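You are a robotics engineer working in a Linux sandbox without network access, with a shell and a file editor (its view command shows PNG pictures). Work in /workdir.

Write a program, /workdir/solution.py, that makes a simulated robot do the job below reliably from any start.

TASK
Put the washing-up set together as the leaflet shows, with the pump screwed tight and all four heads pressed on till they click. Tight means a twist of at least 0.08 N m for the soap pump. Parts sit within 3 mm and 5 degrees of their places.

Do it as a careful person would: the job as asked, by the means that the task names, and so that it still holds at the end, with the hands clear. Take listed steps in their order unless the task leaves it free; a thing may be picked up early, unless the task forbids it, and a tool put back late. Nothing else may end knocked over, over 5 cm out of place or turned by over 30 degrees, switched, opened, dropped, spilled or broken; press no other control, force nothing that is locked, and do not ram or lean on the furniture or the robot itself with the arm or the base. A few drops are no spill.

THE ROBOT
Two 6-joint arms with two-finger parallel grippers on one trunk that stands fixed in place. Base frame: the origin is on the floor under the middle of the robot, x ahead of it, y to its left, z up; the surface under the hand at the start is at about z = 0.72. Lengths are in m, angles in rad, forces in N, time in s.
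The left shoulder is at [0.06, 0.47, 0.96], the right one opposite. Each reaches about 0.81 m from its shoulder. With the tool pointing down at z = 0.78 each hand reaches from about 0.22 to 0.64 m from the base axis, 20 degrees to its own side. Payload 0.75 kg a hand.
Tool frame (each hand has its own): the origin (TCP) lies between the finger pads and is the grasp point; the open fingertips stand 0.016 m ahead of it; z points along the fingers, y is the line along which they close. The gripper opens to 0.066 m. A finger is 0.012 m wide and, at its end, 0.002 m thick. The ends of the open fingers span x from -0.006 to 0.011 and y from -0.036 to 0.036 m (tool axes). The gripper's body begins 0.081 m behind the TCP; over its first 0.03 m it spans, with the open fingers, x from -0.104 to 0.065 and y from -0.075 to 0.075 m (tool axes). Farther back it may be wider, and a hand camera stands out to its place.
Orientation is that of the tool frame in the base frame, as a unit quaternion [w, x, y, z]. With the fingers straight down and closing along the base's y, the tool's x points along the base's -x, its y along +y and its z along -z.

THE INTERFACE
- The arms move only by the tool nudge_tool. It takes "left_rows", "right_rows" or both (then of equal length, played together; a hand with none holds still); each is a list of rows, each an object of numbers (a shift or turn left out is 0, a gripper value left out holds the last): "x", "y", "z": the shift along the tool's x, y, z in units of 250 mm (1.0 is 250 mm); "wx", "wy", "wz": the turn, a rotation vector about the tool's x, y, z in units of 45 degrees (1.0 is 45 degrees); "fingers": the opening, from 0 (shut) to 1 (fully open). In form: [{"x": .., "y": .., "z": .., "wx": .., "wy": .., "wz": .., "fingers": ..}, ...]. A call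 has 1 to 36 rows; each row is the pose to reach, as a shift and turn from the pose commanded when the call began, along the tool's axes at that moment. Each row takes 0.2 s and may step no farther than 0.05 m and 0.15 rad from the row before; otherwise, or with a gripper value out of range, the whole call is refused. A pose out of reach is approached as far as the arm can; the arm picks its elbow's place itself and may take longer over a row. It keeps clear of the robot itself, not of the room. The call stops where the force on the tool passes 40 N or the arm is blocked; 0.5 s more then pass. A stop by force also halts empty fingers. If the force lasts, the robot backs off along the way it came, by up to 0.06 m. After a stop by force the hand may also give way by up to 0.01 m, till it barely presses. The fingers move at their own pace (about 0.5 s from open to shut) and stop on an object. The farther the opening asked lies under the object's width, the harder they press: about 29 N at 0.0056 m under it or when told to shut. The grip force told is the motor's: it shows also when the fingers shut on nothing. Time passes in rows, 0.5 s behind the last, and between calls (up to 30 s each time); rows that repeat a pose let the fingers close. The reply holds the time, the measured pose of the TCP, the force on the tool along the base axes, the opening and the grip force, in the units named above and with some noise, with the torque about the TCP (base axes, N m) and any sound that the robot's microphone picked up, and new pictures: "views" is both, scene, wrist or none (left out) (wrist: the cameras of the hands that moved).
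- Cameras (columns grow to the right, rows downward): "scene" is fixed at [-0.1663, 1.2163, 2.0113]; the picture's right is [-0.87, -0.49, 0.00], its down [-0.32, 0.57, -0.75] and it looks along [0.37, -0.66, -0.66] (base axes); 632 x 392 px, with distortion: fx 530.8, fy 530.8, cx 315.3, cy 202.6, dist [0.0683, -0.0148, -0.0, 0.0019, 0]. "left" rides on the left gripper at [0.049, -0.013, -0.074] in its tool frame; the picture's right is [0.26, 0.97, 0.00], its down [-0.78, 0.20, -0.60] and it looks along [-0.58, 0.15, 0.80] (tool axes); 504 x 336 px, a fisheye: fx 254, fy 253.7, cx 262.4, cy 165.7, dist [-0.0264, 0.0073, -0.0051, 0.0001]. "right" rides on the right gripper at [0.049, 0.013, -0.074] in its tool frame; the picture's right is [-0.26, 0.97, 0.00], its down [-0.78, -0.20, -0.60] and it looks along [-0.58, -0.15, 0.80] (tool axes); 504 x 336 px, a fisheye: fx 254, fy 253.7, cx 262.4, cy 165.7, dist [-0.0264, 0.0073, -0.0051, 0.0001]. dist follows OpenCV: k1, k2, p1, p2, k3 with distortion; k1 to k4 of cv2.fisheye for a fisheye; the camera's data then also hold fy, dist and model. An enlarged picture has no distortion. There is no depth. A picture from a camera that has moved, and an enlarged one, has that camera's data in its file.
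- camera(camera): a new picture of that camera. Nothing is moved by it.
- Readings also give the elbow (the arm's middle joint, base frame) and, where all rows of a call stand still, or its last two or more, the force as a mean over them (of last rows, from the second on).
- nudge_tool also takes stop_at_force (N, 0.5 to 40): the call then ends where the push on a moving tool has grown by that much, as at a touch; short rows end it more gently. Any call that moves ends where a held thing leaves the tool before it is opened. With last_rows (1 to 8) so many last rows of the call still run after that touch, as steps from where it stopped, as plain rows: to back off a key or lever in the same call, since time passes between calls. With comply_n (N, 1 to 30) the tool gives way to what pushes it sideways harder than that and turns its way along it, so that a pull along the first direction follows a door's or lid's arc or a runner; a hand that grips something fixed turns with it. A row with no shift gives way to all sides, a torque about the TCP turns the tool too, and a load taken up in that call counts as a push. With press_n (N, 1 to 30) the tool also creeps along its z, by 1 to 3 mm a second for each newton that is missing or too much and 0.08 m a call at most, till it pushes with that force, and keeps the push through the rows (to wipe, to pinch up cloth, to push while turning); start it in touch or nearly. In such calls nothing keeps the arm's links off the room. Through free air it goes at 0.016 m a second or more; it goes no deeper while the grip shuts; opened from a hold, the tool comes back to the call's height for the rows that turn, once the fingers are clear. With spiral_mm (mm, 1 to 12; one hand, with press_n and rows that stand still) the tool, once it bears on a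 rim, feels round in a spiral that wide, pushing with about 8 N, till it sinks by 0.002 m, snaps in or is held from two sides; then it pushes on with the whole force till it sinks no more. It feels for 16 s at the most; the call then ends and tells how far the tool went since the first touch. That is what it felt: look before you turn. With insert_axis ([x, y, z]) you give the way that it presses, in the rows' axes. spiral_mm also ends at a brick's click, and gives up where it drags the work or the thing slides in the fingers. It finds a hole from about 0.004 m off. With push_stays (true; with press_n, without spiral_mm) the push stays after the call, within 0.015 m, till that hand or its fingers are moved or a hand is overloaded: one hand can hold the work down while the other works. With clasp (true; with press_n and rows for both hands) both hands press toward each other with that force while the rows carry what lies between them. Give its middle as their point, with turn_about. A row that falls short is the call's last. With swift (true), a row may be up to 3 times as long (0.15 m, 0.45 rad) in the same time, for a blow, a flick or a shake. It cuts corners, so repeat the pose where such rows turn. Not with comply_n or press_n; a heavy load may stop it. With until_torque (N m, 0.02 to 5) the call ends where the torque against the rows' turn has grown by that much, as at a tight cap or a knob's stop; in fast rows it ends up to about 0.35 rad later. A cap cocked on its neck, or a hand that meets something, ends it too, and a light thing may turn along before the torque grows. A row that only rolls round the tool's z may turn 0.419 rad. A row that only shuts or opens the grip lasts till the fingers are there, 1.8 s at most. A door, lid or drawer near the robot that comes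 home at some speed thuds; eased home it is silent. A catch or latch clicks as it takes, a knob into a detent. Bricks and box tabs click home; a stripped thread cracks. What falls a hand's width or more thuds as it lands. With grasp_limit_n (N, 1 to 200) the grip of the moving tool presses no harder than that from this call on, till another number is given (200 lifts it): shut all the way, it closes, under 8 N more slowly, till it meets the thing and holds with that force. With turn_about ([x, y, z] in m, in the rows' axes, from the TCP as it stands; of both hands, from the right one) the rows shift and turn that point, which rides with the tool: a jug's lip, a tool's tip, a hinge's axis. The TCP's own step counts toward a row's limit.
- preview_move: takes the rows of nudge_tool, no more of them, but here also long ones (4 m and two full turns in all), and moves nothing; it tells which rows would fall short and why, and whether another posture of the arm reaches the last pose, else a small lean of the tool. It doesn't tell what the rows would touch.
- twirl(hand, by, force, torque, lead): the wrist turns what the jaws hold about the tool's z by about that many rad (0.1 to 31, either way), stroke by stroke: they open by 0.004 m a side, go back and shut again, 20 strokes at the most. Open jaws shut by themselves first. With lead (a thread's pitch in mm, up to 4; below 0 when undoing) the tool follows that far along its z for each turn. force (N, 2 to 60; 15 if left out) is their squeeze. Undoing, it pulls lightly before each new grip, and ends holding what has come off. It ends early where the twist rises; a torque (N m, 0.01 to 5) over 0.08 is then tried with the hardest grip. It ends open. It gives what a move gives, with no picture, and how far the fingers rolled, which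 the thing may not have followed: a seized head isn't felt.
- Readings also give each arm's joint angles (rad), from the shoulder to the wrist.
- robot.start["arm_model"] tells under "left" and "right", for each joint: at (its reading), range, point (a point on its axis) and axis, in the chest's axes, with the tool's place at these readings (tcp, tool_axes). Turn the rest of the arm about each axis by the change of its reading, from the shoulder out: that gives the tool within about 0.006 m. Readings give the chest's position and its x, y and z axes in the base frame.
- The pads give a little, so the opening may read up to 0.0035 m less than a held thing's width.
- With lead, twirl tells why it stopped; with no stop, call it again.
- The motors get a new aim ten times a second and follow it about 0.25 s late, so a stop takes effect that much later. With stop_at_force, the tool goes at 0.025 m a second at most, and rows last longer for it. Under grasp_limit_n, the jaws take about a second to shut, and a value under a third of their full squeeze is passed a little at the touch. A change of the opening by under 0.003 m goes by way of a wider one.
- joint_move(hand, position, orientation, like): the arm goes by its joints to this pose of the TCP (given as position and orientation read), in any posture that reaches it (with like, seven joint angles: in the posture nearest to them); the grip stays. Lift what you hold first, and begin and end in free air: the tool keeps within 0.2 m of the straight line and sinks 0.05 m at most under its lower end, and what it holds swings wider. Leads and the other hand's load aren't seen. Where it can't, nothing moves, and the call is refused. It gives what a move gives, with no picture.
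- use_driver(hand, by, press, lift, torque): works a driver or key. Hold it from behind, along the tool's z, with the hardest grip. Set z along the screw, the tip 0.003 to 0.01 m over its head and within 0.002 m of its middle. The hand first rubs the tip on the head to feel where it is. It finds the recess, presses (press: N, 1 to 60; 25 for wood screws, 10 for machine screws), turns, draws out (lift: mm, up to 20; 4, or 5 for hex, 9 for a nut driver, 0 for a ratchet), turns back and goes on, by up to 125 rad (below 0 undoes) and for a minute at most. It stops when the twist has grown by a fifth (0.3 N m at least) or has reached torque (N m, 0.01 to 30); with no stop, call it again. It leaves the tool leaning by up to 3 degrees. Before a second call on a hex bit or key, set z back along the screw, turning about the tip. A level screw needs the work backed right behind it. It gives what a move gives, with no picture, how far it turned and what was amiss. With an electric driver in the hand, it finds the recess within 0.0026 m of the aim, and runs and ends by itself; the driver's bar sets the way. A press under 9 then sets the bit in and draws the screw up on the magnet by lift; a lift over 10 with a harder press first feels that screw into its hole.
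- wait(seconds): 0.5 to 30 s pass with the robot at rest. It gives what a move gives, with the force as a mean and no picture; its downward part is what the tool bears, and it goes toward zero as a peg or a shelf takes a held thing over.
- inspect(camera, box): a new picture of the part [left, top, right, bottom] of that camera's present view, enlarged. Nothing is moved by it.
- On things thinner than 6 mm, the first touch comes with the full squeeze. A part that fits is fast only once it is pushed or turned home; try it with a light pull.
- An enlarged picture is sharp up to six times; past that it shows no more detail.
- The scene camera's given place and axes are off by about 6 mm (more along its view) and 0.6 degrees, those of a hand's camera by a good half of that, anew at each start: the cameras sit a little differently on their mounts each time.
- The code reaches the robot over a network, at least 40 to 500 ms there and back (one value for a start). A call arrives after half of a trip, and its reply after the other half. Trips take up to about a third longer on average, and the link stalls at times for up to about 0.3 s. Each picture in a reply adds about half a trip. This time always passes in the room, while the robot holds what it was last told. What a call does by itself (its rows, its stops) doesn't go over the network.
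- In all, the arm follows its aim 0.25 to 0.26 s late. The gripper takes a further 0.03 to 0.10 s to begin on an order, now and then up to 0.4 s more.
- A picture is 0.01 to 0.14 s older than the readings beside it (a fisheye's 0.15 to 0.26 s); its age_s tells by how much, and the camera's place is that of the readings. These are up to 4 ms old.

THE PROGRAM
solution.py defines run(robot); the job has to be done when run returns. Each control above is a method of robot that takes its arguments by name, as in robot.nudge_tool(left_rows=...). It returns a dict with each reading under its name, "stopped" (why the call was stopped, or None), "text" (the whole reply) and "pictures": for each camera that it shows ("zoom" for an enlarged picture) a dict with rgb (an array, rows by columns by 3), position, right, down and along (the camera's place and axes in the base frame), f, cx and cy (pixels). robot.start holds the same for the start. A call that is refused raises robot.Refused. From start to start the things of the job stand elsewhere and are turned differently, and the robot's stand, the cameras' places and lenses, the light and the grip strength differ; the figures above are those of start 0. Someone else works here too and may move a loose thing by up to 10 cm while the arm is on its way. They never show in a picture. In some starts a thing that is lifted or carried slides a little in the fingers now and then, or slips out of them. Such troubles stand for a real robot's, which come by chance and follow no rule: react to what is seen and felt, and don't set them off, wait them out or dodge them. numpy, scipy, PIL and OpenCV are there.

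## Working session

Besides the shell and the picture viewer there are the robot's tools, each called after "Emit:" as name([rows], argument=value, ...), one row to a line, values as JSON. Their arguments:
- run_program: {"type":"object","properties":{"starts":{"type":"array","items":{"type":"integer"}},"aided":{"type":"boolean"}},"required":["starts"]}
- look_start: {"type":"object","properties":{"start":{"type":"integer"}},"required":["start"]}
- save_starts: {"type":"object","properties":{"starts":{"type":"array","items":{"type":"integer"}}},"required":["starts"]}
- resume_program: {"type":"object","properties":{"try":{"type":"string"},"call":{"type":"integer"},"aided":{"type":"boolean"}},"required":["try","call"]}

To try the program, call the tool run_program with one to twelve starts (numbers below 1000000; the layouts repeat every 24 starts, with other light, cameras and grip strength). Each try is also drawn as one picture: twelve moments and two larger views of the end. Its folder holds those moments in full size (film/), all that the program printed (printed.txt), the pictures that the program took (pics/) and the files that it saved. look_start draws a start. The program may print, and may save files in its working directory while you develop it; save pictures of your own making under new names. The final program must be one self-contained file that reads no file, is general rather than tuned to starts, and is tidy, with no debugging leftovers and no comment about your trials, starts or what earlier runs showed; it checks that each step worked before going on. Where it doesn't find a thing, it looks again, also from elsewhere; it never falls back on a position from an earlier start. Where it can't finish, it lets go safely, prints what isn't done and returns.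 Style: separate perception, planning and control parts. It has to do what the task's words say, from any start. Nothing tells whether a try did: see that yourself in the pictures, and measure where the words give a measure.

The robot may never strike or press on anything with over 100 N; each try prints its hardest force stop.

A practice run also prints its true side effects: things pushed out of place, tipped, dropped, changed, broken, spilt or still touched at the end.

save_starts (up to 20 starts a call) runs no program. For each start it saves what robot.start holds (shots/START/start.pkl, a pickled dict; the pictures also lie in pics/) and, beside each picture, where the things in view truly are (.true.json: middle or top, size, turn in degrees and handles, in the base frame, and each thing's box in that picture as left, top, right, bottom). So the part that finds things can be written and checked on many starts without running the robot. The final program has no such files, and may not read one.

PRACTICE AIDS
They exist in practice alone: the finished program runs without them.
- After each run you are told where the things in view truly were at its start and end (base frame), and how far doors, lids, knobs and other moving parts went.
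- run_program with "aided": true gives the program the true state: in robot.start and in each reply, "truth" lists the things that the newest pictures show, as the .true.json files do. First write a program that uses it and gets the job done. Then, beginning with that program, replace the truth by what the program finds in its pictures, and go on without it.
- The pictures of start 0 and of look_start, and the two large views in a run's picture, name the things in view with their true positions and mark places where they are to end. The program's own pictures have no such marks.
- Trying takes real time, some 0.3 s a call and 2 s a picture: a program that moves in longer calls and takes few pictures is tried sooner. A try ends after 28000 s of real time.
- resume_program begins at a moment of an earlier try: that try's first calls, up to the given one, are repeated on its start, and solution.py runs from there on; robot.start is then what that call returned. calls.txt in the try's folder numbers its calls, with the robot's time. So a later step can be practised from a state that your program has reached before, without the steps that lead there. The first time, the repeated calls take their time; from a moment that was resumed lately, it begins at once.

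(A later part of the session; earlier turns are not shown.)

```bash
cd /workdir && cat src/g_world.py
```

```text
class World:
    """Where the arms truly are and where the things are, as far as it has been seen."""

    SLACK = spread(0.3, 0.08)
    SHAKE = spread(0.08, 0.03)
    LINK_ERRORS = (spread(3, (0.4, 0.4, 1.1)), spread(0.4, (0.12, 0.6, 0.12)), spread(0.4, (0.12, 0.7, 0.12)),
                   spread(0.4, (0.12, 0.12, 3)), spread(0.3, (0.12, 2, 0.12)), spread(0.7, (0.12, 0.12, 3)))

    def __init__(self, start):
        self.belief = Belief()
        self.known = set()
        self.readings, self.joints, self.openings, self.held = {}, {}, {}, {}
        for side, arm in ARMS.items():
            parent = None
            for k, error in enumerate(self.LINK_ERRORS):
                self.belief.place(f"{side} link {k}", parent, np.eye(4) if k else shift(*arm.shoulder), error)
                parent = f"{side} link {k}"
            self.belief.place(arm.tool, parent, np.eye(4), self.SLACK)
            self.belief.place(arm.camera, arm.tool, arm.mount, spread((3.5, 3, 4.5), 0.35))
        self.read(start)

    def read(self, reply):
        for side in ARMS:
            w, x, y, z = reply[f"{side}_orientation"]
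            self.set_reading(side, pose(Rotation.from_quat([x, y, z, w]).as_matrix(), reply[f"{side}_position"]))
            self.openings[side] = reply[f"{side}_gripper_width"]

    def set_reading(self, side, reading):
        arm = ARMS[side]
        joints = arm.solve(reading)
        way = norm(joints - self.joints.get(side, joints))
        self.readings[side], self.joints[side] = reading, joints
        for k, step in enumerate(arm.steps(joints)):
            self.belief.nodes[f"{side} link {k}"].onward = step
        self.belief.fade(arm.tool, np.exp(-way / 0.5), self.SLACK)

    def tool(self, side):
        return self.belief.pose(ARMS[side].tool)

    def mount(self, side):
        return self.belief.nodes[ARMS[side].camera].local

    def tool_at(self, side, joints):
        """Where the tool truly is at these joint readings."""
        tool = np.eye(4)
        for k, step in enumerate(ARMS[side].steps(joints)):
            tool = tool @ self.belief.nodes[f"{side} link {k}"].local @ step
        return tool @ self.belief.nodes[ARMS[side].tool].local

    def joints_for(self, side, tool):
        """What the joints read when the tool truly has this pose."""
        arm, reading = ARMS[side], tool
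        for _ in range(3):
            joints = arm.solve(reading)
            reading = arm.forward(joints) @ inverse(self.tool_at(side, joints)) @ tool
        return arm.solve(reading)

    def pose(self, part):
        return self.belief.pose(part.name)

    def middle(self, part):
        return apply(self.pose(part), part.shape.middle)

    def table_middle(self):
        """Midway between the boards; until they are seen, the walls are taken to be near."""
        if {BEECH, WALNUT} <= self.known:
            return (self.pose(BEECH) + self.pose(WALNUT))[:2, 3] / 2
        return np.array([0.55, 0.0])

    def on_table(self, points, margin=0.0):
        """Whether points are over the open table top."""
        x, y = np.moveaxis(points[..., :2] - self.table_middle(), -1, 0)
        by_leaflet = (x > LEAFLET_FOOT + 8 * MM - margin) & (np.abs(y) < LEAFLET_HALF_WIDTH + margin)
        return ((points[..., 0] > BASE_FRONT + margin) & (x < TABLE_BACK - margin)
                & (np.abs(y) < TABLE_HALF_WIDTH - margin) & ~by_leaflet)

    def floor(self, points):
        """The height of the table, a board or the stand's slab under points."""
        height = np.full(points.shape[:-1], TABLE)
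        for slab in self.known & set(THICKNESSES):
            local = apply(inverse(self.pose(slab)), points)[..., :2]
            height += THICKNESSES[slab] * np.all(np.abs(local) < slab.shape.corners.max(axis=0)[:2], axis=-1)
        return height

    def gap(self, part, at):
        """How far a part at this pose floats over the table or board."""
        points = apply(at, part.spots[0])
        return (points[:, 2] - self.floor(points)).min()

    def seated_pose(self, seat):
        """Where the part is to be; one that sits on the round pump faces as the holder does."""
        below = self.pose(seat.on)
        if seat.on is PUMP:
            below = pose(rot_between(UP, below[:3, 2]) @ rot_z(yaw_of(self.pose(HOLDER))), below[:3, 3])
        return below @ pose(rot_z(seat.turn * DEG), np.array(seat.place) * MM)

    def misfit(self, seat):
        """How far a part's middle is from its place, and by what angle it is turned from it."""
        at = self.pose(seat.part)
        goal = seat.part.nearest_like(self.seated_pose(seat), at)
        return norm(apply(goal, seat.part.shape.middle) - self.middle(seat.part)), norm(twist_between(at, goal)[3:])

    def put(self, part, local, covariance, parent=None):
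        self.belief.place(part.name, parent, local, covariance)
        self.known.add(part)

    def settle(self, seat, height=0.0):
        """A part that is let go in its seat stands upright there; only a loose one can be off the middle."""
        local, loose = inverse(self.pose(seat.on)) @ self.pose(seat.part), seat.joint == "loose"
        if local[2, 2] < 0:
            local = local @ seat.part.symmetries[-1]
        place = np.array(seat.place) * MM + UP * height
        if loose:
            place[:2] = local[:2, 3]
        play = 1.5 if loose else 0.3
        self.put(seat.part, pose(rot_between(local[:3, 2], UP) @ local[:3, :3], place),
                 spread((play, play, 0.3 if loose else 1.2), (0.4, 0.4, 2.5)), seat.on.name)

    def in_seat(self, seat):
        return seat.part in self.known and self.belief.nodes[seat.part.name].parent == seat.on.name

    def forget(self, part):
        """The part is no longer where it was; its old place is kept as a hint for the search."""
        self.belief.attach(part.name, None)
        self.known.discard(part)

    def jump(self, part):
        """How a part may have moved unseen: slid between the fingertips, or been nudged where it stands."""
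        side = self.holder_of(part)
        if part is STAND:
            return spread((2, 2, 0.05), (0.02, 0.02, 2))
        if self.belief.nodes[part.name].parent == HOLDER.name:
            return spread((2, 2, 0.7), (0.3, 0.3, 4))
        if side is None:
            return spread(2, 3)
        pinch = self.tool(side) @ shift(*PINCH_POINT)
        into = carry_twist(pinch[:3, 3], self.pose(part)[:3, 3]) @ both(pinch[:3, :3])
        return into @ spread((2.5, 0.6, 2.5), (2, 5, 2)) @ into.T

    def riders(self, part):
        """All that has been fitted onto a part."""
        first = [other for other in THINGS if other in self.known and self.belief.nodes[other.name].parent == part.name]
        return first + [rider for other in first for rider in self.riders(other)]

    def holder_of(self, part):
        return next((side for side, held in self.held.items() if held is part), None)

    def shapes(self, without=()):
        return [(part.shape, self.pose(part)) for part in THINGS if part in self.known and part not in without]

    def hands(self):
        return [item for side, arm in ARMS.items() for item in arm.hand_shapes(self.tool(side), self.openings[side])]


class Eyes:
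    """Takes pictures with the hands' cameras and brings the world's poses in line with them."""

    WIDE = (140, 0, 385, 245)
    FINGERTIPS = (130, 60, 395, 280)

    def __init__(self, robot, world):
        self.robot, self.world = robot, world
        self.lenses = {side: robot.start["pictures"][side] for side in ARMS}
        self.offsets = {side: [] for side in ARMS}

    def shoot(self, side, box):
        picture = self.robot.inspect(camera=side, box=[int(edge) for edge in box])["pictures"]["zoom"]
        world, arm = self.world, ARMS[side]
        reading = camera_pose(picture) @ inverse(arm.mount)
        self.offsets[side].append(world.readings[side][:3, 3] - reading[:3, 3])
        world.set_reading(side, shift(*np.median(self.offsets[side], axis=0)) @ reading)
        world.belief.place("picture", arm.camera, np.eye(4), world.SHAKE)
        return View(picture, world.belief.pose("picture"), world.hands(), side, world.joints[side])

    def revise(self, view):
        """Bring the pose of an earlier view in line with what is known about the arm by now."""
        tool = self.world.tool_at(view.side, view.joints)
        view.pose, view.hands = tool @ self.world.mount(view.side), ARMS[view.side].hand_shapes(tool, FULL_OPENING)

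    def box_around(self, side, points, margin):
        """The part of the fisheye's picture that holds the points, with a margin in metres."""
        lens = self.lenses[side]
        local = apply(inverse(self.world.belief.pose(ARMS[side].camera)), points)
        pixels = unit(local[:, :2]) * angle_between(local, UP)[:, None] * lens["f"] + [lens["cx"], lens["cy"]]
        low, high = pixels.min(axis=0), pixels.max(axis=0)
        half = np.clip((high - low).max() / 2 + margin / norm(local, axis=1).mean() * lens["f"], 55, 150)
        centre = np.clip((low + high) / 2, half, np.array(lens["rgb"].shape[1::-1]) - 1 - half)
        return np.r_[centre - half, centre + half]

    def follow(self, view, name, shape, blockers, clarity, jump=None):
        """Match a shape in the newest view; a good match corrects the belief.

        A jump is the covariance of a move that it may have made; that is believed if it fits clearly better.
        """
        belief, taken = self.world.belief, np.zeros((6, 6))
        guess, doubt = belief.pose(name), belief.doubt(name, "picture")
        fit = Matcher([view], shape, guess, doubt, blockers).fit()
        for times, unless in () if jump is None else ((1, 0.9), (9, clarity + 0.15)):
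            if fit.quality < unless:
                other = Matcher([view], shape, guess, doubt + times * jump, blockers).fit()
                colours = [colour_agreement([(view, blockers)], shape, found.pose)[0] for found in (fit, other)]
                if other.quality > fit.quality + 0.08 and colours[1] > 0.85 * colours[0]:
                    fit, taken = other, times * jump
        if fit.quality >= clarity:
            belief.loosen(name, taken)
            belief.measure(name, "picture", fit.twist, fit.information)
            view.pose, view.hands = belief.pose("picture"), self.world.hands()
        return fit

    def track(self, view, part, jump=None):
        return self.follow(view, part.name, part.shape, self.world.shapes([part]), part.clarity, jump).quality

    def look_at_fingers(self, side):
        view = self.shoot(side, self.FINGERTIPS)
        view.hands = []
        self.follow(view, ARMS[side].tool, OPEN_FINGERTIPS, [], 0.5)

    def look(self, side, *parts, focus=None):
        """Take a picture of the parts and say of each whether it was about where it was expected."""
        world = self.world
        if focus is None:
            focus = np.vstack([apply(world.pose(part), part.shape.corners) for part in parts])
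        doubt = max(np.trace(world.belief.doubt(part.name, ARMS[side].camera)[:3, :3]) for part in parts)
        view = self.shoot(side, self.box_around(side, focus, 10 * MM + 1.5 * np.sqrt(doubt)))
        return [self.track(view, part, world.jump(part)) >= part.clarity or self._bristles_show(view, part) for part in parts]

    def _bristles_show(self, view, part):
        """Seen from its bristles a brush has hardly a sharp edge, and is known by its looks alone."""
        at, blockers = self.world.pose(part), self.world.shapes([part])
        outline = Outline(view, part.shape, at, blockers)
        return ("bristle" in part.telling_colours and outline.lengths.sum() < 30 * MM * outline.scale
                and colour_agreement([(view, blockers)], part.shape, at)[0] > 0.1)
```

```bash
cd /workdir && cat src/c_parts.py src/l_scout.py
```

```text
TABLE = 0.72
BOARD_THICKNESS = 9 * MM
SOCKETS = {"teal": (-65, 45), "orange": (0, 45), "purple": (65, 45)}
SLOTS = (-11, 28)
COLLAR_EDGE = 76 * MM                           # from the end of the pump's tube
TABLE_BACK, TABLE_HALF_WIDTH = 0.33, 0.6        # from midway between the boards, as is the leaflet
LEAFLET_FOOT, LEAFLET_HALF_WIDTH, LEAFLET_SLOPE = 0.132, 0.215, 1.6
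BASE_FRONT, BASE_TOP = 0.19, 0.835              # the robot's own base
LOOKS = {                                       # warmth, tint, brightness, roughness: means and deviations
    "table": ((0.24, -0.07, 0.1, -4.7), (0.13, 0.03, 0.18, 0.6)),
    "beech": ((0.31, -0.01, 0.0, -4.4), (0.17, 0.04, 0.33, 0.8)),
    "walnut": ((0.19, 0.04, 0.0, -4.3), (0.18, 0.03, 0.20, 0.6)),
    "stone": ((-0.14, -0.04, 0.0, -4.2), (0.08, 0.03, 0.36, 0.8)),
    "white": ((0.02, -0.04, 0.1, -4.0), (0.11, 0.04, 0.32, 0.8)),
    "black": ((0.04, -0.03, -0.7, -3.1), (0.18, 0.04, 0.45, 0.7)),
    "chrome": ((0.07, -0.03, 0.0, -2.9), (0.13, 0.035, 0.40, 0.6)),
    "tube": ((-0.06, -0.03, 0.5, -3.6), (0.08, 0.03, 0.28, 1.0)),
    "bristle": ((0.13, -0.06, -0.1, -2.7), (0.13, 0.045, 0.37, 0.35)),
    "wood": ((0.63, -0.09, 0.0, -3.3), (0.12, 0.04, 0.40, 0.8)),
    "blue": ((-0.56, -0.23, 0.0, -3.9), (0.14, 0.05, 0.40, 0.8)),
    "green": ((0.03, -0.55, -0.3, -3.5), (0.12, 0.15, 0.35, 0.8)),
    "mint": ((-0.03, -0.25, 0.1, -4.0), (0.16, 0.06, 0.40, 0.9)),
    "pink": ((0.13, 0.38, 0.1, -4.0), (0.14, 0.06, 0.40, 0.8)),
    "yellow": ((0.61, -0.33, 0.2, -3.8), (0.15, 0.05, 0.40, 0.8)),
    "teal": ((-0.26, -0.48, -0.1, -3.1), (0.17, 0.15, 0.40, 0.7)),
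    "orange": ((0.88, 0.00, -0.1, -3.0), (0.26, 0.08, 0.40, 0.7)),
    "purple": ((-0.10, 0.39, -0.1, -3.1), (0.14, 0.15, 0.40, 0.7)),
}
GROUND = {"table": 4, "beech": 1, "walnut": 1}


def rounded_box(colour, half_x, half_y, radius, height, fillet):
    insets = [(fillet * (1 - np.cos(a)), fillet * (1 - np.sin(a))) for a in np.linspace(0, np.pi / 2, 4)]
    insets += [(height - z, d) for z, d in reversed(insets)]
    return [colour] + [ring(z, half_x - d, half_y - d, radius - d + 0.01, steps=3) for z, d in insets]


def stand_shape():
    slab = ["stone", ring(2.5, 100, 70, 14.3), ring(20, 99.9, 69.9, 14.3),
            ring(20, 68.85, 30.9, 0.01, (0, -27)), ring(11.9, 68.85, 30.9, 0.01, (0, -27))]
    return Shape(slab, *[turned("stone", (13.45, 20), (13.55, 55.3), (10.8, 55.3), (10.4, 20), centre=at)
                         for at in SOCKETS.values()])


def holder_shape():
    box = ["white"] + [ring(z, 68 - d, 30 - d, 4 - d, steps=4)
                       for z, d in ((0, 0), (61.6, 0), (61.6, 2.5), (3.8, 2.5))]
    ribs = [block("white", *sorted((x + a * 2, x + a * 3.6)), *sorted((b * 27.5, b * 25.3)), 3.8, 61)
            for x in SLOTS for a in (-1, 1) for b in (-1, 1)]
    return Shape(box, *ribs)


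def divider_shape():
    half = [(26.4, 0), (26.4, 59), (12.8, 59), (11, 78)]
    outline = half + [(-x, z) for x, z in reversed(half)]
    return Shape(["green"] + [np.array([(x, y, z) for x, z in outline]) * MM for y in (1.5, -1.5)])


def dispenser_shape():
    neck = [ring(z, r, steps=3) for r, z in ((11.9, 88), (11.9, 101), (8.2, 101), (8.2, 70))]
    return Shape(rounded_box("mint", 24, 24, 8.7, 88, 2.8) + neck)


def pump_shape():
    return Shape(turned("tube", (3, 0), (3, 89), "chrome", (12.9, 89), (12.9, 76), (15.3, 76),
                        (15.3, 92.2), (14.2, 93.3), (3.4, 93.3), (3.4, 115)))


def pump_head_shape():
    return Shape(turned("black", (10.1, 0), (10.1, 11), (11, 12), (11, 19), (10, 20)),
                 block("black", -3.7, 3.7, -31.8, -10.3, 14, 20), spacing=1 * MM)


def handle_shape(colour):
    return Shape(turned("wood", (9, 0), (9, 78), colour, (9, 100), (4.9, 100), (4.9, 110), (3.9, 111)))


def board_shape(colour, *fittings):
    return Shape([colour, ring(0, 140, 130, 15), ring(9, 140, 130, 15)], *fittings, spacing=4 * MM)


@dataclass
class Pinch:
    """A place to pinch a part at; measures in mm and degrees."""
    height: float
    width: float
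    angles: tuple                   # from where the fingers may come: 0 is from the top, 180 from below
    turn: float = 0                 # of the closing line, from the part's y
    x: float = 0
    y: float = 0
    cost: float = 0
    firm: bool = True               # good enough for fitting the part
    sink: float = 0                 # how much farther the fingertips then go, to touch what a flat part lies on


@dataclass(eq=False)
class Part:
    """A thing on the table. Its frame has the origin under its foot and z upward."""
    name: str
    shape: Shape
    fold: int                       # it looks the same this often in a turn about z; 0 if round
    rests: tuple = ((0, 0),)        # the (tilt, spin) in degrees that it can lie in, the best first
    pinches: tuple = ()
    clarity: float = 0.4            # the least share of its edges that a picture of it shows
    reversible: bool = False        # it looks the same upside down
    look_alikes: tuple = ()         # turns (about x, about z) in degrees that leave its outer outline about the same

    @cached_property
    def symmetries(self):
        turns = rot_z(np.linspace(0, 2 * np.pi, self.fold or 24, endpoint=False))
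        return pose(np.concatenate([turns, turns @ rot_x(np.pi)]) if self.reversible else turns,
                    self.shape.middle * UP) @ shift(z=-self.shape.middle[2])

    @cached_property
    def cloud(self):
        return self.shape.scatter(int(self.shape.areas.sum() / (1.4 * MM) ** 2))[0]

    @property
    def spots(self):
        return self.shape.spots

    @cached_property
    def telling_colours(self):
        return set(self.shape.colours) - {"wood", "tube"}

    @cached_property
    def telling_points(self):
        points, _, colours = self.spots
        return points[np.isin(colours, list(self.telling_colours))]

    @cached_property
    def mark(self):
        return self.telling_points.mean(axis=0)

    @cached_property
    def mark_size(self):
        return np.sqrt(self.telling_points.var(axis=0).mean())

    def nearest_like(self, goal, at):
        """Of the poses that look the same as the goal, the one that is least turned from this one."""
        if not self.fold:
            return pose(rot_between(at[:3, 2], goal[:3, 2]) @ at[:3, :3], goal[:3, 3])
        return max(goal @ self.symmetries, key=lambda like: np.sum(like[:3, :3] * at[:3, :3]))

    def resting(self, rest, yaw, spot, floor=TABLE):
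        """The pose in which it lies on the floor with its mark over the spot."""
        rotation = rot_z(yaw) @ rot_x(rest[0] * DEG) @ rot_z(rest[1] * DEG)
        place = np.r_[spot[:2] - (rotation @ self.mark)[:2], floor - (self.shape.corners @ rotation[2]).min()]
        return pose(rotation, place)


def sponge_block(colour):
    pinches = [Pinch(z, width, angles, turn, cost=cost) for width, turn in ((46, 0), (29, 90))
               for z, angles, cost in ((72, (0, 130), 0), (55, (0, 180), 0.1))]
    return Part(f"{colour} block", Shape(rounded_box(colour, 14.5, 23, 4, 85, 4)), 2,
                ((0, 0), (90, 90), (90, 0)), pinches, clarity=0.6, reversible=True)


def brush_head(colour, lying_tilt, pinches, *top):
    shape = Shape(turned(colour, (5.2, 12), (5.2, 1.5), (7, 0), (12, 0), (12, 20), *top))
    return Part(f"{colour} head", shape, 0, ((0, 0), (lying_tilt, 0), (180, 0)),
                [*pinches, Pinch(10, 24, (90, 180), cost=0.2)], clarity=0.5)


STAND = Part("stand", stand_shape(), 1, pinches=[Pinch(38, 27, (0, 60), turn, y=45) for turn in range(0, 360, 15)])
HOLDER = Part("holder", holder_shape(), 1, ((0, 0), (90, 0), (90, 180), (180, 0)), [
    Pinch(46, 60, (-70, 70)), *[Pinch(46, 60, (-70, 70), 0, x, cost=0.7, firm=False) for x in (-35, 35)],
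    *[Pinch(51, 2.5, (-50, 50), 90, x, cost=1.5, firm=False) for x in (-66.7, 66.7)],
    Pinch(15, 60, (110, 250), cost=1, firm=False)],
    look_alikes=tuple(itertools.product((0, 90, 180, 270), (0, 180))))
DIVIDERS = [Part(f"divider {n}", divider_shape(), 2, ((90, 0), (0, 0)), [
    Pinch(67, 3, (0, 90)), Pinch(45, 3, (0, 180), cost=0.3), Pinch(25, 3, (60, 180), cost=0.3),
    Pinch(28, 52.8, (50, 130), 90, y=5.5, cost=1, firm=False, sink=6)], clarity=0.5) for n in (1, 2)]
DISPENSER = Part("dispenser", dispenser_shape(), 4, ((0, 0), (90, 0)), [
    Pinch(73, 48, (0, 110)), Pinch(45, 48, (0, 180), cost=0.1), Pinch(28, 48, (50, 180), cost=0.2)], clarity=0.48)
PUMP = Part("pump", pump_shape(), 0, ((90, 0), (80, 0)), [
    Pinch(85, 31, (0, 150)), Pinch(62, 6, (80, 150), cost=0.3, firm=False), Pinch(104, 7, (0, 100), cost=0.6, firm=False)])
PUMP_HEAD = Part("pump head", pump_head_shape(), 1, ((0, 0), (30, 0), (180, 0), (90, 77), (90, -77)), [
    Pinch(12, 21.5, (-180, 170), 90), Pinch(16, 43, (-180, 170), y=-10.4, cost=1, firm=False),
    *[Pinch(12, 21.5, (-180, 170), 90 + skew, cost=abs(skew) / 60, firm=False) for skew in (-35, -20, 20, 35)]])
BLOCKS = {colour: sponge_block(colour) for colour in ("blue", "pink")}
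HANDLES = {colour: Part(f"{colour} handle", handle_shape(colour), 0, ((0, 0), (90, 0)), [
    Pinch(86, 18, (0, 120)), Pinch(55, 18, (0, 180), cost=0.2)], clarity=0.55) for colour in SOCKETS}
HEADS = {
    "teal": brush_head("teal", 90, [Pinch(38, 36, (0, 180)), Pinch(54, 36, (0, 180), cost=0.2)],
                       (2, 20), (2, 25), "bristle", (17.6, 25), (17.6, 67), (2.2, 67), "teal", (2.2, 70)),
    "orange": brush_head("orange", 85, [Pinch(30, 42, (0, 180))], (20, 25), (20, 31), "bristle", (23, 51)),
    "purple": brush_head("purple", 90, [Pinch(36, 38, (0, 180)), Pinch(50, 38, (0, 180), cost=0.2)],
                         "yellow", (14, 20), (19, 24), (19, 58), (17.9, 62), (15, 64.9), (11, 66)),
}
BEECH = Part("beech board", board_shape(
    "beech", *[block("beech", x + a, x + a + 6, -120, -20, 9, 20.5) for x in (-105, -45) for a in (-8.1, 2.1)],
    turned("beech", (10.9, 9), (10.9, 59), (3.7, 59), (3.7, 9), centre=(100, -95))), 1)
WALNUT = Part("walnut board", board_shape(
    "walnut", *[turned("walnut", (14.8, 9), (14.8, 34), (10.6, 34), (10.6, 9), centre=(95, y)) for y in (-80, 0, 80)]), 1)
LOOSE = [DISPENSER, *BLOCKS.values(), *DIVIDERS, HOLDER, HANDLES["teal"], HANDLES["purple"], HEADS["purple"],
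         HANDLES["orange"], HEADS["teal"], HEADS["orange"], PUMP_HEAD, PUMP]       # the easiest to tell apart first
THINGS = [STAND, WALNUT, BEECH, *LOOSE]
THICKNESSES = {BEECH: BOARD_THICKNESS, WALNUT: BOARD_THICKNESS, STAND: 20 * MM}


@dataclass(eq=False)
class Seat:
    """Where a part belongs on another; measures in mm and degrees."""
    part: Part
    on: Part
    place: tuple
    ledges: tuple                   # the heights over its place at which it can catch on the way down
    play: float                     # how far off it may come in
    turn: float = 0
    joint: str = "loose"            # or "click" or "screw"
    proud: float = 0                # how far over its place it rests till it is pressed or screwed home

    @property
    def hover(self):
        return (self.ledges[0] + 20) * MM

    @property
    def roomy(self):
        """Whether the part can stand in its seat and yet be too far from its place."""
        return self.joint == "loose" and self.play > 2


LEAFLET = [
    Seat(HOLDER, STAND, (0, -27, 12), (8,), 0.9),
    *[Seat(divider, HOLDER, (x, 0, 3.8), (58,), 0.5, 90) for divider, x in zip(DIVIDERS, SLOTS)],
    Seat(DISPENSER, HOLDER, (-39, 0, 3.8), (78, 58), 2.5),
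    Seat(PUMP, DISPENSER, (0, 0, 13.6), (87, 12), 0.8, joint="screw", proud=9),
    Seat(PUMP_HEAD, PUMP, (0, 0, 105), (10,), 0.8, joint="click", proud=5),
    Seat(BLOCKS["blue"], HOLDER, (47.5, 0, 3.8), (78, 58), 2.5),
    Seat(BLOCKS["pink"], HOLDER, (8.5, 0, 3.8), (88, 78, 58), 2.5),
    *[Seat(HANDLES[colour], STAND, (*at, 20), (35,), 1.5) for colour, at in SOCKETS.items()],
    *[Seat(HEADS[colour], HANDLES[colour], (0, 0, 100), (11,), 1.5, joint="click", proud=5) for colour in SOCKETS]]


# ======================================================================================
# Control: looking, grasping and fitting
# ======================================================================================

class Scout:
    """Moves the cameras about, to find things and to measure where they are."""

    CALIBRATION_VIEWS = ((0, 15, 0, 0.3), (40, 45, 0, 0.26), (0, 20, 75, 0.24),       # heading, pitch, roll, distance
                         (0, 55, 0, 0.25), (0, 20, -75, 0.24), (-40, 45, 0, 0.26))

    def __init__(self, world, eyes, motion):
        self.world, self.eyes, self.motion = world, eyes, motion

    def take_stock(self):
        """Find the stand, learn the arms' errors from it, and then find all the rest."""
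        world, views = self.world, self.survey()
        at, score = max((Finder(world, [view for view in views if view.side == side]).find(STAND, most_views=1)
                         for side in ARMS), key=lambda found: found[1])
        if score < Finder.LIKELY:
            raise Trouble("the stand was not found")
        world.put(STAND, pose(rot_z(yaw_of(at)), (*at[:2, 3], TABLE)), spread((25, 25, 0.1), (0.02, 0.02, 5)))
        self.motion.park(*ARMS)
        for side in ARMS:
            self._calibrate(side)
        for view in views:
            self.eyes.revise(view)
        finder, doubtful = Finder(world, views), []
        for board in (WALNUT, BEECH):
            world.put(board, finder.find_board(board)[0], spread(3, 1))
        for part in LOOSE:
            at, score = finder.find(part)
            if score > Finder.POSSIBLE:
                world.put(part, at, spread(4, 4))
            if score < Finder.LIKELY:
                doubtful.append(part)
        return doubtful

    def survey(self):
        views = []
        for goals in zip(survey_poses(self.world, "left"), survey_poses(self.world, "right")[::-1]):
            self.motion.travel(dict(zip(ARMS, goals)), FULL_OPENING)
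            views += [self.eyes.shoot(side, Eyes.WIDE) for side in ARMS]
        return views

    def _calibrate(self, side):
        world, seen = self.world, 0
        for k, (heading, pitch, roll, distance) in enumerate(self.CALIBRATION_VIEWS):
            points = apply(world.pose(STAND), STAND.spots[0][::20])
            wanted = sight_line(heading_from(side, points.mean(axis=0)) + heading * DEG, pitch * DEG)
            tool = plan_view(world, Relief(world, lowest=CRUISING - 25 * MM), side, points, [], distance,
                             lambda sights, rolls: -3 * angle_between(sights, wanted) - np.abs(rolls - roll * DEG))
            if self._go(side, tool):
                if k < 2:
                    self.eyes.look_at_fingers(side)
                seen += self.eyes.look(side, STAND)[0]
        self.motion.park(side)
        if seen < 3:
            raise Trouble(f"the {side} camera does not make out the stand")

    def circle(self, side, points, distance, pitch, ignoring, other_tools=()):
        """Move a camera to see the points from one direction after another."""
        world, target, earlier = self.world, points.mean(axis=0), []
        outward = heading_from(side, target)
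        first = np.sign(wrap(outward - heading_from(side, world.tool(side)[:3, 3]))) or 1
        blockers = world.shapes(ignoring) + ARMS[OTHER[side]].hand_shapes(world.tool(OTHER[side]), world.openings[OTHER[side]])
        for turn in (50, -50, 0, 90):
            wanted = sight_line(outward + first * turn * DEG, pitch)

            def liking(sights, rolls):
                apart = sum(np.minimum(angle_between(sights, sight), 1.1) for sight in earlier)
                return apart - 0.8 * angle_between(sights, wanted) - 0.1 * np.abs(rolls)

            tool = plan_view(world, Relief(world), side, points, blockers, distance, liking, other_tools)
            if self._go(side, tool):
                earlier.append(target - world.belief.pose(ARMS[side].camera)[:3, 3])
                yield

    def _go(self, side, tool):
        """Bring a camera to a viewpoint, if there is one and a way to it."""
        if tool is None:
            return False
        try:
            self.motion.travel({side: tool}, FULL_OPENING)
        except NoWay:
            return False
        return True

    def free_side(self, place):
        """The empty hand that is nearest to a place; an idle other hand gets out of its way."""
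        side = min(set(ARMS) - set(self.world.held), key=lambda s: norm((place - ARMS[s].shoulder)[:2]))
        if not self.world.held:
            self.motion.park(OTHER[side])
        return side

    def locate(self, part):
        """Measure from close by how a part lies on the table; search for it if it is not where it was."""
        world = self.world
        if part in world.known and self._measure(part):
            return
        for search in (self._search_nearby, self._search_everywhere):
            world.known.discard(part)
            at, score = search(part)
            if score > Finder.POSSIBLE:
                world.put(part, at, spread(4, 4))
                if self._measure(part):
                    return
        world.known.discard(part)
        raise Trouble(f"the {part.name} was not found")

    def _measure(self, part):
        world, eyes = self.world, self.eyes
        points, side = apply(world.pose(part), part.spots[0][::16]), self.free_side(world.middle(part))
        stops = self.circle(side, points, 0.14 + 1.3 * part.shape.radius, 35 * DEG, [part])
        views = [eyes.shoot(side, eyes.box_around(side, points, 30 * MM)) for _ in itertools.islice(stops, 2)]
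        at, score = Finder(world, views).find(part, apply(world.pose(part), part.mark), 40 * MM)
        if score < Finder.POSSIBLE:
            return False
        if part is STAND:
            world.put(STAND, pose(rot_z(yaw_of(at)), (*at[:2, 3], TABLE)), spread((4, 4, 0.1), (0.02, 0.02, 2)))
        else:
            world.put(part, inverse(views[-1].pose) @ at, spread(1.5, 2), "picture")
            world.belief.attach(part.name, None)
        return eyes.track(views[-1], part) + score > part.clarity + 0.45

    def _search_nearby(self, part):
        world = self.world
        if part.name not in world.belief.nodes:
            return None, 0.0
        near = np.r_[world.middle(part)[:2], TABLE + 20 * MM]
        side, points = self.free_side(near), near + 0.08 * rot_z(np.arange(8) * np.pi / 4)[:, 0]
        views = [self.eyes.shoot(side, Eyes.WIDE) for _ in self.circle(side, points, 0.33, 25 * DEG, [part])]
        return Finder(world, views).find(part, near, 0.2)

    def _search_everywhere(self, part):
        if self.world.held:
            return None, 0.0
        self.motion.park(*ARMS)
        return Finder(self.world, self.survey()).find(part)

    def joint_of(self, seat):
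        """Points on a part and on what it goes on, about where the two meet."""
        world = self.world
        mouth = apply(world.seated_pose(seat), UP * seat.ledges[0] * MM)
        points = np.vstack([apply(world.pose(part), part.spots[0][::8]) for part in (seat.on, seat.part)])
        return points[norm(points - mouth, axis=1) < 90 * MM]

    def watch(self, side, seat, other_tools=()):
        """Measure a part against what it goes on, from two directions; tells how often each was seen."""
        points, seen = self.joint_of(seat), np.zeros(2, int)
        for _ in self.circle(side, points, 0.22, 55 * DEG, [seat.on, seat.part], other_tools):
            seen += self.eyes.look(side, seat.on, seat.part, focus=points)
            if seen.min() == 2:
                break
        return seen

    def check(self, seat):
        """Have a free hand look at a part in its seat; tells how often it was seen."""
        return self.watch(self.free_side(self.world.middle(seat.part)), seat)[1]
```

```bash
cd /workdir && cat src/m_hands.py src/n_fitting.py
```

```text
class Hands:
    """Takes hold of parts, passes them from hand to hand and lets go of them."""

    FULL_SQUEEZE = 200

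    def __init__(self, world, eyes, motion):
        self.world, self.eyes, self.motion = world, eyes, motion
        self.grasps = {}

    def grasp_of(self, side):
        """The grasp as it is now."""
        return self.grasps[side].at(inverse(self.world.pose(self.world.held[side])) @ self.world.tool(side))

    def reach(self, side, part, grasp, run_up=0.0):
        """Bring the open fingers round a part, and make sure that it is still there."""
        world, motion = self.world, self.motion

        def track():
            home = world.pose(part) @ grasp.hold
            return Track(side, home, -home[:3, 2], PINCH_POINT)

        motion.travel({side: track().at(grasp.back + run_up)}, grasp.opening)
        self._confirm(side, part)
        self.grasps[side] = grasp
        if not (motion.advance(track(), grasp.back - 14 * MM, 30 * MM) and self._enter(track(), grasp.back - 16 * MM)):
            raise Trouble(f"the fingers met something on their way to the {part.name}")
        world.belief.loosen(part.name, 0.1 * world.jump(part))
        self._confirm(side, part)
        motion.centre(track(), 0, 2.2 * MM, 3)
        if grasp.sink:
            motion.line(side, track().at(-grasp.sink), 3 * MM)

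    def _enter(self, track, start):
        self.motion.centre(track, start, 2 * MM)
        return self.motion.advance(track, 0, 13 * MM) or self.motion.height(track) < 3 * MM

    def _confirm(self, side, part):
        if not self.eyes.look(side, part)[0]:
            raise Trouble(f"the {part.name} is not where it was")

    def close(self, side, part):
        """Shut the fingers; that centres the part between them and turns it square to them."""
        world, grasp = self.world, self.grasps[side]
        self.motion.grip(side, 0)
        if not self.grips(side):
            raise Trouble(f"the fingers did not get hold of the {part.name}")
        at = inverse(world.tool(side)) @ world.pose(part)
        between = at @ grasp.hold @ shift(*PINCH_POINT)
        squared = pose(rot_between(between[:3, 1], (0, 1, 0)), between[:3, 3] * [1, 0, 1]) @ shift(*-between[:3, 3])
        world.put(part, squared @ at, spread(0.3, 0.3), ARMS[side].tool)
        world.held[side] = part
        world.belief.loosen(part.name, 0.1 * world.jump(part))

    def check_hold(self, side):
        """See how the part sits in the fingers, as it may have slid."""
        world, part = self.world, self.world.held[side]
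        world.belief.loosen(part.name, 0.02 * world.jump(part))
        if not self.eyes.look(side, part)[0]:
            raise Trouble(f"the {part.name} is not seen in the hand")

    def grips(self, side):
        """Whether the fingers stand as far apart as their part is wide."""
        grasp = self.grasps[side]
        return max(grasp.width - 8 * MM, 0.9 * MM) < self.world.openings[side] < max(grasp.width + 5 * MM, grasp.opening - 9 * MM)

    def reach_as_planned(self, part, step):
        self.motion.park(OTHER[step.side])
        self.reach(step.side, part, step.grasp.at(inverse(self.world.pose(part)) @ step.at @ step.grasp.hold))

    def pick(self, part, step, lift):
        world, side = self.world, step.side
        racked = part in DIVIDERS and world.pose(part)[2, 2] > 0.9 and part not in world.riders(HOLDER)
        self.reach_as_planned(part, step)
        self.close(side, part)
        if racked:
            self._unrack(side, part)
        self.motion.rise(side, lift)
        self.check_hold(side)

    def _unrack(self, side, part):
        """A divider that leans in its rails jams there and would take the board along: straighten it first."""
        world, motion = self.world, self.motion
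        at, hold, board = world.pose(part), self.grasp_of(side).hold, world.pose(BEECH)
        for lean in (1.5, 0, 3):
            upright = pose(rot_between(at[:3, 2], UP + lean * DEG * board[:3, 0]) @ at[:3, :3], at[:3, 3])
            for height in (1, 6, 13, 22):
                motion.line(side, shift(z=height * MM) @ upright @ hold, 3 * MM)
                motion.learn(side)
            seen = self.eyes.look(side, BEECH, focus=at[:3, 3] + 0.07 * rot_z(np.arange(4) * np.pi / 2)[:, 0])[0]
            if seen and apply(world.pose(BEECH) @ inverse(board), at[:3, 3])[2] - at[2, 3] < 9 * MM:
                return
            world.put(BEECH, board, spread((5, 5, 0.5), (0.2, 0.2, 2)))
        motion.line(side, at @ hold, 3 * MM)
        self.let_go(side)
        raise Trouble(f"the {part.name} sticks in its rails")

    def slide_stand(self, step, goal):
        """The stand is too heavy to lift, so it is drawn over the table by its middle socket."""
        world, motion, side = self.world, self.motion, step.side
        motion.park(OTHER[side])
        self.reach(side, STAND, step.grasp)
        motion.grip(side, 0)
        aim = shift(z=2 * MM) @ world.tool(side)
        for _ in range(8):
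            way = goal - world.pose(STAND)[:2, 3]
            if norm(way) < 10 * MM or not self.grips(side):
                break
            before, aim = world.tool(side), shift(*unit(way) * min(norm(way), 0.06)) @ aim
            motion.line(side, aim, 6 * MM)
            gone = -motion.miss(side, before, PINCH_POINT)
            world.put(STAND, shift(*gone[:2]) @ world.pose(STAND), spread((4, 4, 0.3), (0.2, 0.2, 5)))
            self._confirm(side, STAND)
        self.let_go(side)

    def hand_over(self, giver, step):
        world, part = self.world, self.world.held[giver]
        self.motion.park(step.side)
        self.motion.travel({giver: step.at @ self.grasp_of(giver).hold})
        self.check_hold(giver)
        self.reach(step.side, part, step.grasp, 30 * MM)
        self.close(step.side, part)
        del world.held[giver]
        self.let_go(giver, run_out=30 * MM)
        self.motion.park(giver)
        self.check_hold(step.side)

    def let_go(self, side, run_out=0.0):
        """Open the fingers a little and draw them off the part."""
        world, motion, grasp = self.world, self.motion, self.grasps[side]
        if side in world.held:
            part = world.held.pop(side)
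            if world.belief.nodes[part.name].parent == ARMS[side].tool:
                world.belief.attach(part.name, None)
                world.belief.loosen(part.name, spread(1.5, 2))
        motion.relax(side)
        motion.grip(side, grasp.parting, grasp_limit_n=self.FULL_SQUEEZE)
        del self.grasps[side]
        motion.line(side, world.tool(side) @ shift(z=-grasp.back - run_out), 10 * MM)


class Fitter:
    """Lowers held parts into their seats, feeling by the arm's lag whether they catch."""

    FEELING = ((0, 0), (0, 0), (1, 0), (-1, 0), (0, 1), (0, -1))

    def __init__(self, world, eyes, motion, scout, hands):
        self.world, self.eyes, self.motion, self.scout, self.hands = world, eyes, motion, scout, hands

    def track(self, side, goal, end=0.0):
        part = self.world.held[side]
        hold = self.hands.grasp_of(side).hold
        return Track(side, part.nearest_like(goal, self.world.pose(part)) @ hold, goal[:3, 2], apply(inverse(hold), UP * end))

    def set_down(self, side, at):
        """Put the held part on the table; by touch alone if it is not clear how it sits in the fingers."""
        part = self.world.held[side]
        height = 30 * MM if self.eyes.look(side, part)[0] else 80 * MM
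        self.motion.travel({side: shift(z=height) @ at @ self.hands.grasp_of(side).hold})
        step = 10 * MM if self.eyes.look(side, part)[0] else 4 * MM
        track = replace(self.track(side, at), axis=UP)
        if self.motion.advance(track, 5 * MM, step):
            self.motion.advance(track, -40 * MM, 3 * MM)
        self.hands.let_go(side)

    def insert(self, side, seat, at):
        """Bring the held part over its seat and put it in."""
        self.motion.park(OTHER[side])
        self.motion.travel({side: shift(z=seat.hover) @ at @ self.hands.grasp_of(side).hold})
        self._sight(side, seat)
        clicks = self.motion.clicks
        for ledge in seat.ledges:
            self._pass_ledge(side, seat, ledge)
        if seat.joint == "click":
            self._press(side, seat, clicks)
        elif seat.joint == "loose":
            self._bed(side, seat)
        self._release(side, seat)

    def adjust(self, side, seat):
        """Centre a part that has been gripped in its seat."""
        self.motion.line(side, self.track(side, self.world.seated_pose(seat)).at(3 * MM))
        self.motion.learn(side)
        self._sight(side, seat)
        self._bed(side, seat)
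        self._release(side, seat)

    def _sight(self, side, seat):
        """Let the other hand's camera measure the held part against its seat, and stay there to watch."""
        world = self.world
        self.hands.check_hold(side)
        for part in (seat.on, seat.part):
            world.belief.loosen(part.name, 0.1 * world.jump(part))
        home = self.track(side, world.seated_pose(seat)).home
        seen = self.scout.watch(OTHER[side], seat, [home, home @ shift(z=-self.hands.grasps[side].back)])
        if seen.min() < 1:
            raise Trouble(f"the {(seat.on, seat.part)[seen.argmin()].name} is not seen where it should be")

    def _look_again(self, side, seat):
        self.hands.check_hold(side)
        self.eyes.look(OTHER[side], seat.on, seat.part, focus=self.scout.joint_of(seat))

    def _pass_ledge(self, side, seat, ledge):
        motion, through = self.motion, max(ledge - 4, seat.proud + 0.3) * MM
        for offset in self.FEELING:
            goal = self.world.seated_pose(seat) @ shift(*np.multiply(offset, seat.play * MM))
            track = self.track(side, goal, (seat.ledges[0] - ledge) * MM)
            motion.advance(track, (ledge + 5) * MM, 12 * MM)
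            motion.centre(track, (ledge + 3) * MM, (0.6 + 0.3 * seat.play) * MM)
            if motion.advance(track, through, 3 * MM) or motion.height(track) < through + 1.5 * MM:
                return
            motion.relax(side)
            motion.rise(side, 10 * MM)
            self._look_again(side, seat)
        raise Trouble(f"the {seat.part.name} does not go in")

    def _bed(self, side, seat):
        """Lower a loose part that has entered its seat the rest of the way, and centre it there."""
        world, motion = self.world, self.motion
        motion.advance(self.track(side, world.seated_pose(seat)), 8 * MM, 12 * MM)
        self._look_again(side, seat)
        track = self.track(side, world.seated_pose(seat))
        if seat.roomy:
            motion.advance(track, 4 * MM, 4 * MM)
            motion.centre(track, 2.5 * MM, 0.7 * MM, 14)
        else:
            motion.centre(track, 5 * MM, 1 * MM, 4 * (seat.play > 1))
            motion.advance(track, 0.3 * MM, 3 * MM)
        if motion.height(track) > (7 if seat.roomy else 3.5) * MM:
            raise Trouble(f"the {seat.part.name} does not go all the way down")

    def _press(self, side, seat, clicks):
        """Push harder and harder till a click is heard, and then once more."""
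        world, motion, arm, servo = self.world, self.motion, ARMS[side], self.motion.servos[side]
        track = self.track(side, world.seated_pose(seat))
        motion.advance(track, 0, 3 * MM)
        for force in (4, 9, 14, 19, 24):
            clicked = motion.clicks > clicks
            servo.push = arm.jacobian(world.joints[side], track.point).T @ (-force * track.axis) / arm.STIFFNESS
            motion.play({side: [servo.wanted] * 2})
            if clicked:
                break
        motion.relax(side)
        if motion.clicks == clicks:
            raise Trouble(f"the {seat.part.name} does not click")

    def _release(self, side, seat):
        self.world.settle(seat, seat.proud * MM if seat.joint == "screw" else 0.0)
        self.hands.let_go(side)


class Screwer:
    """Screws the pump on by its collar, from straight above, in strokes of the wrist."""

    GRASP = Grasp(shift(z=COLLAR_EDGE + 21.5 * MM) @ pose(rot_y(np.pi)), 31 * MM, 50 * MM, 0, True)
    LEAD = 3 * MM / (2 * np.pi)
    FIRST_ROLL, STROKE = -2.6, 5.3
    SNUG, TIGHT = 0.08, 0.19            # N m beyond the wrist's own friction
    SQUEEZES = (20, 20, 20, 22, 25, 29, 29, 29)

    def __init__(self, world, eyes, motion, hands):
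        self.world, self.eyes, self.motion, self.hands = world, eyes, motion, hands

    def plan(self):
        return GraspPlanner(self.world, PUMP, self.world.pose(PUMP), 0, grasps=lambda _: [self.GRASP]).picking(0, False)

    def screw(self, seat, step):
        world, side = self.world, step.side
        self.hands.reach_as_planned(PUMP, step)
        for squeeze in self.SQUEEZES:
            self._wind_back(side)
            turned, tight = self._stroke(side, squeeze)
            self.motion.relax(side)
            self.motion.grip(side, self.GRASP.opening)
            height = (world.pose(PUMP) - world.seated_pose(seat))[2, 3] - self.LEAD * turned
            world.belief.loosen(DISPENSER.name, spread((1.5, 1.5, 0), (0, 0, 6)))
            world.settle(seat, max(height, 0))
            if tight:
                return self.hands.let_go(side)
        raise Trouble("the pump does not get tight")

    def _joints(self, side, height, roll):
        """The joints with the tool so much higher, and the wrist at this angle."""
        joints = self.world.joints_for(side, shift(z=height) @ self.world.tool(side))
        return np.r_[joints[:5], roll * ARMS[side].sign]

    def _wind_back(self, side):
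        world, motion = self.world, self.motion
        motion.rise(side, 10 * MM)
        motion.swing(side, self._joints(side, 0, self.FIRST_ROLL - 0.12))
        motion.learn(side)
        if not all(self.eyes.look(side, DISPENSER, PUMP)):
            raise Trouble("the pump is not on the dispenser")
        tool = world.tool(side)
        home = pose(rot_between(tool[:3, 2], -UP) @ tool[:3, :3], (world.pose(PUMP) @ self.GRASP.hold)[:3, 3])
        track = Track(side, home, UP, PINCH_POINT * UP)
        motion.centre(track, 4 * MM, 1 * MM, 3)
        motion.advance(track, 0.5 * MM, 5 * MM)
        motion.relax(side)

    def _stroke(self, side, squeeze):
        """Grip and turn as far as the wrist goes, slowly once the pump is snug; tells how far, and if it is tight."""
        motion = self.motion
        first, last = (self._joints(side, -self.LEAD * turn, self.FIRST_ROLL + turn) for turn in (0, self.STROKE))
        motion.swing(side, first)
        idle, start = motion.reply[f"{side}_moment"][2], self.world.tool(side)
        motion.grip(side, 0, 6, grasp_limit_n=squeeze)
        if not self.hands.grips(side):
            raise Trouble("the fingers did not get hold of the pump")
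        turned = twist = drift = 0.0
        while turned < self.STROKE and twist < self.TIGHT and drift < 4.5 * MM:
            turned = min(turned + (0.08 if twist > self.SNUG or turned < 0.2 else 0.32), self.STROKE)
            motion.swing(side, first + (last - first) * turned / self.STROKE)
            twist = motion.reply[f"{side}_moment"][2] - idle
            drift = norm(motion.miss(side, start, PINCH_POINT * UP)[:2])
        return turned, twist >= self.TIGHT
```

```bash
cd /workdir && cat src/k_motion.py
```

```text
# ======================================================================================
# Control: moving the arms
# ======================================================================================

class Trouble(Exception):
    """A step did not go as planned."""


class NoWay(Trouble):
    """There is no free way to a pose; nothing has been touched."""


class Servo:
    """Turns wanted joint angles into aims. A soft joint sags, and friction holds it back."""

    FRICTION = np.array([0.06, 0.55, 0.3, 0.06, 0.13, 0.1]) * DEG
    LEANING_FRICTION = np.array([0, 0.33, 0, 0, 0, 0]) * DEG       # more, as the upper arm leans out
    REVERSAL_GAIN = 6

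    def __init__(self, joints):
        self.sag = np.array([0.1, -0.4, 0.0, -0.3, -0.2, 0.1]) * DEG
        self.restart(joints)

    def restart(self, joints):
        """The robot has set its aim to where the arm is."""
        self.wanted = self.aim = joints
        self.lead, self.push = np.zeros((2, 6))

    def aim_for(self, joints):
        friction = self.FRICTION + self.LEANING_FRICTION * np.sin(joints[1])
        self.lead = np.clip(self.lead + self.REVERSAL_GAIN * (joints - self.wanted), -friction, friction)
        self.wanted = joints
        return joints + self.sag + self.lead + self.push

    def learn(self, joints, share):
        """The present aim has brought the joints here; this share of the miss is put down to sag."""
        self.sag = np.clip(self.sag + share * wrap(self.wanted - joints), -4 * DEG, 4 * DEG)
        self.wanted = joints


@dataclass
class Track:
    """A straight way on which a tool comes in to a pose."""
    side: str
    home: np.ndarray
    axis: np.ndarray        # points back along the way
    point: np.ndarray       # what has to keep to the way, in the tool frame

    def at(self, height):
        return shift(*self.axis * height) @ self.home


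class Motion:
    """Moves the tools to true poses."""

    ROWS = 36
    CAUGHT = 4.5 * MM       # a tool that lags this much has met something

    def __init__(self, robot, world):
        self.robot, self.world = robot, world
        self.reply, self.clicks = robot.start, 0
        self.servos = {side: Servo(world.joints[side]) for side in ARMS}

    def _call(self, rows, options):
        try:
            self.reply = self.robot.nudge_tool(**options, **{f"{side}_rows": rows[side] for side in rows})
        except self.robot.Refused as refusal:
            for side in rows:
                self.relax(side)
            raise Trouble(f"a move was refused: {refusal}") from refusal
        self.world.read(self.reply)
        self.clicks += bool(re.search(r"heard:.*(snap|click)", self.reply["text"]))

    def _aims(self, side, path):
        """Aims for a path of joint angles, with steps that are too long for a row divided."""
        servo = self.servos[side]
        aims = [servo.aim]
        for joints in path:
            aim = servo.aim_for(joints)
            step = twist_between(*ARMS[side].forward([aims[-1], aim]))
            aims.extend(np.linspace(aims[-1], aim, int(max(norm(step[:3]) / 0.048, norm(step[3:]) / 0.145)) + 2)[1:])
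        return aims[1:]

    def _rows(self, side, aims, opening):
        arm, rows = ARMS[side], []
        for step in inverse(arm.forward(self.servos[side].aim)) @ arm.forward(aims):
            values = np.r_[step[:3, 3] / 0.25, rot_vector(step[:3, :3]) / (45 * DEG)]
            rows.append(dict(zip(("x", "y", "z", "wx", "wy", "wz"), values.tolist())))
            if opening is not None:
                rows[-1]["fingers"] = float(np.clip(opening / FULL_OPENING, 0, 1))
        return rows

    def play(self, paths, opening=None, **options):
        """Send each arm along its path of joint angles."""
        paths = {side: self._aims(side, path) for side, path in paths.items()}
        count = max(len(path) for path in paths.values())
        for first in range(0, count, self.ROWS):
            rows = range(first, min(first + self.ROWS, count))
            aims = {side: [path[min(k, len(path) - 1)] for k in rows] for side, path in paths.items()}
            self._call({side: self._rows(side, aims[side], opening) for side in aims}, options)
            cut_short = self.reply["stopped"]
            for side, servo in ((side, self.servos[side]) for side in aims):
                servo.aim = aims[side][-1]
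                if self.reply["stopped"] or f"{side} hand out of reach" in self.reply["text"]:
                    servo.restart(self.world.joints[side])
                    cut_short = cut_short or "out of reach"
            if cut_short:
                raise (Trouble if self.reply["stopped"] else NoWay)(f"a move ended early: {cut_short}")

    def travel(self, goals, opening=None):
        """Bring tools to their goals through free air."""
        relief = Relief(self.world)
        paths = {side: plan_route(self.world, relief, side, goal, len(goals) == 1) for side, goal in goals.items()}
        if any(path is None for path in paths.values()):
            raise NoWay("an arm has no free way to where it should go")
        self.play({side: [*path, path[-1]] for side, path in paths.items()}, opening)
        for side in goals:
            self.learn(side)

    def park(self, *sides):
        """Take arms out of the way; the other arm goes first if it is in theirs."""
        for side in sides:
            try:
                self._park(side)
            except NoWay:
                self._park(OTHER[side])
                self._park(side)

    def _park(self, side):
        if np.abs(self.world.joints[side] - ArmModel.PARKED).max() > 0.1:
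            self.travel({side: self.world.tool_at(side, ArmModel.PARKED)})

    def learn(self, side, apart_from=np.zeros(3), point=np.zeros(3), share=1.0):
        """Put the tool's miss down to sag, apart from a point's miss along a direction."""
        world, servo = self.world, self.servos[side]
        tool = world.tool(side)
        miss = apply(world.tool_at(side, servo.wanted), point) - apply(tool, point)
        servo.learn(world.joints_for(side, shift(*apart_from * (miss @ apart_from)) @ tool), share)

    def line(self, side, goal, pace=15 * MM, opening=None, **options):
        """Move a tool straight to a pose, by at most pace in each row."""
        start = self.world.tool_at(side, self.servos[side].wanted)
        way = twist_between(start, goal)
        count = int(max(norm(way[:3]) / pace, norm(way[3:]) / 0.1)) + 1
        tools = np.array([moved(start, way * k / count) for k in range(1, count + 1)])
        self.play({side: self.world.joints_for(side, tools)}, opening, **options)

    def rise(self, side, height):
        """Go straight up, in stages, as the arm sags by an unknown amount when it takes up a load."""
        start = self.world.tool(side)
        for stage in np.linspace(0, height, 2 + int(height / 0.03))[1:]:
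            self.line(side, shift(z=stage) @ start, 7 * MM)
            self.learn(side)

    def grip(self, side, opening, rows=3, **options):
        self.play({side: [self.servos[side].wanted] * rows}, opening, **options)

    def swing(self, side, joints):
        """Move the joints straight to these angles, and rest there for a steady reading."""
        self.play({side: [*joint_path(side, [self.servos[side].wanted, joints]), joints, joints]})

    def relax(self, side):
        """Let the next aim press no way."""
        servo = self.servos[side]
        servo.wanted, (servo.lead, servo.push) = self.world.joints[side], np.zeros((2, 6))

    def miss(self, side, goal, point):
        """The way from a point that rides with the tool to where the goal pose has it."""
        return apply(goal, point) - apply(self.world.tool(side), point)

    def height(self, track):
        return -self.miss(track.side, track.home, track.point) @ track.axis

    def centre(self, track, lowest, within, rounds=8):
        """In free air, correct the tool till it is close to the track. Each small move misses a little by chance."""
        for _ in range(rounds):
            height = self.height(track)
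            turn = norm(twist_between(self.world.tool(track.side), track.home)[3:])
            if norm(self.miss(track.side, track.at(height), track.point)) < within and turn < max(within / 0.06, 1 * DEG):
                return
            self.line(track.side, track.at(np.clip(height - 0.3 * MM, lowest, lowest + 1.5 * MM)))
            self.learn(track.side, share=0.35)

    def advance(self, track, to, step):
        """Go along the track to a height; False if the tool comes to rest on something before."""
        height = asked = self.height(track)
        while height > to + 1 * MM:
            way, before = min(step if height == asked else 2.5 * MM, max(height - to, 2 * MM)), height
            stalled, asked = height > asked, asked - way
            self.line(track.side, track.at(asked), 6 * MM)
            height = self.height(track)
            if before - height > 0.7 * way:
                asked = height
                self.learn(track.side)
            else:
                self.learn(track.side, track.axis, track.point)
            stuck = stalled and before - height < 0.35 * way and height - asked > self.CAUGHT
            if stuck or self.reply[f"{track.side}_wrist_force"][2] > 15:
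                return False
        return True
```

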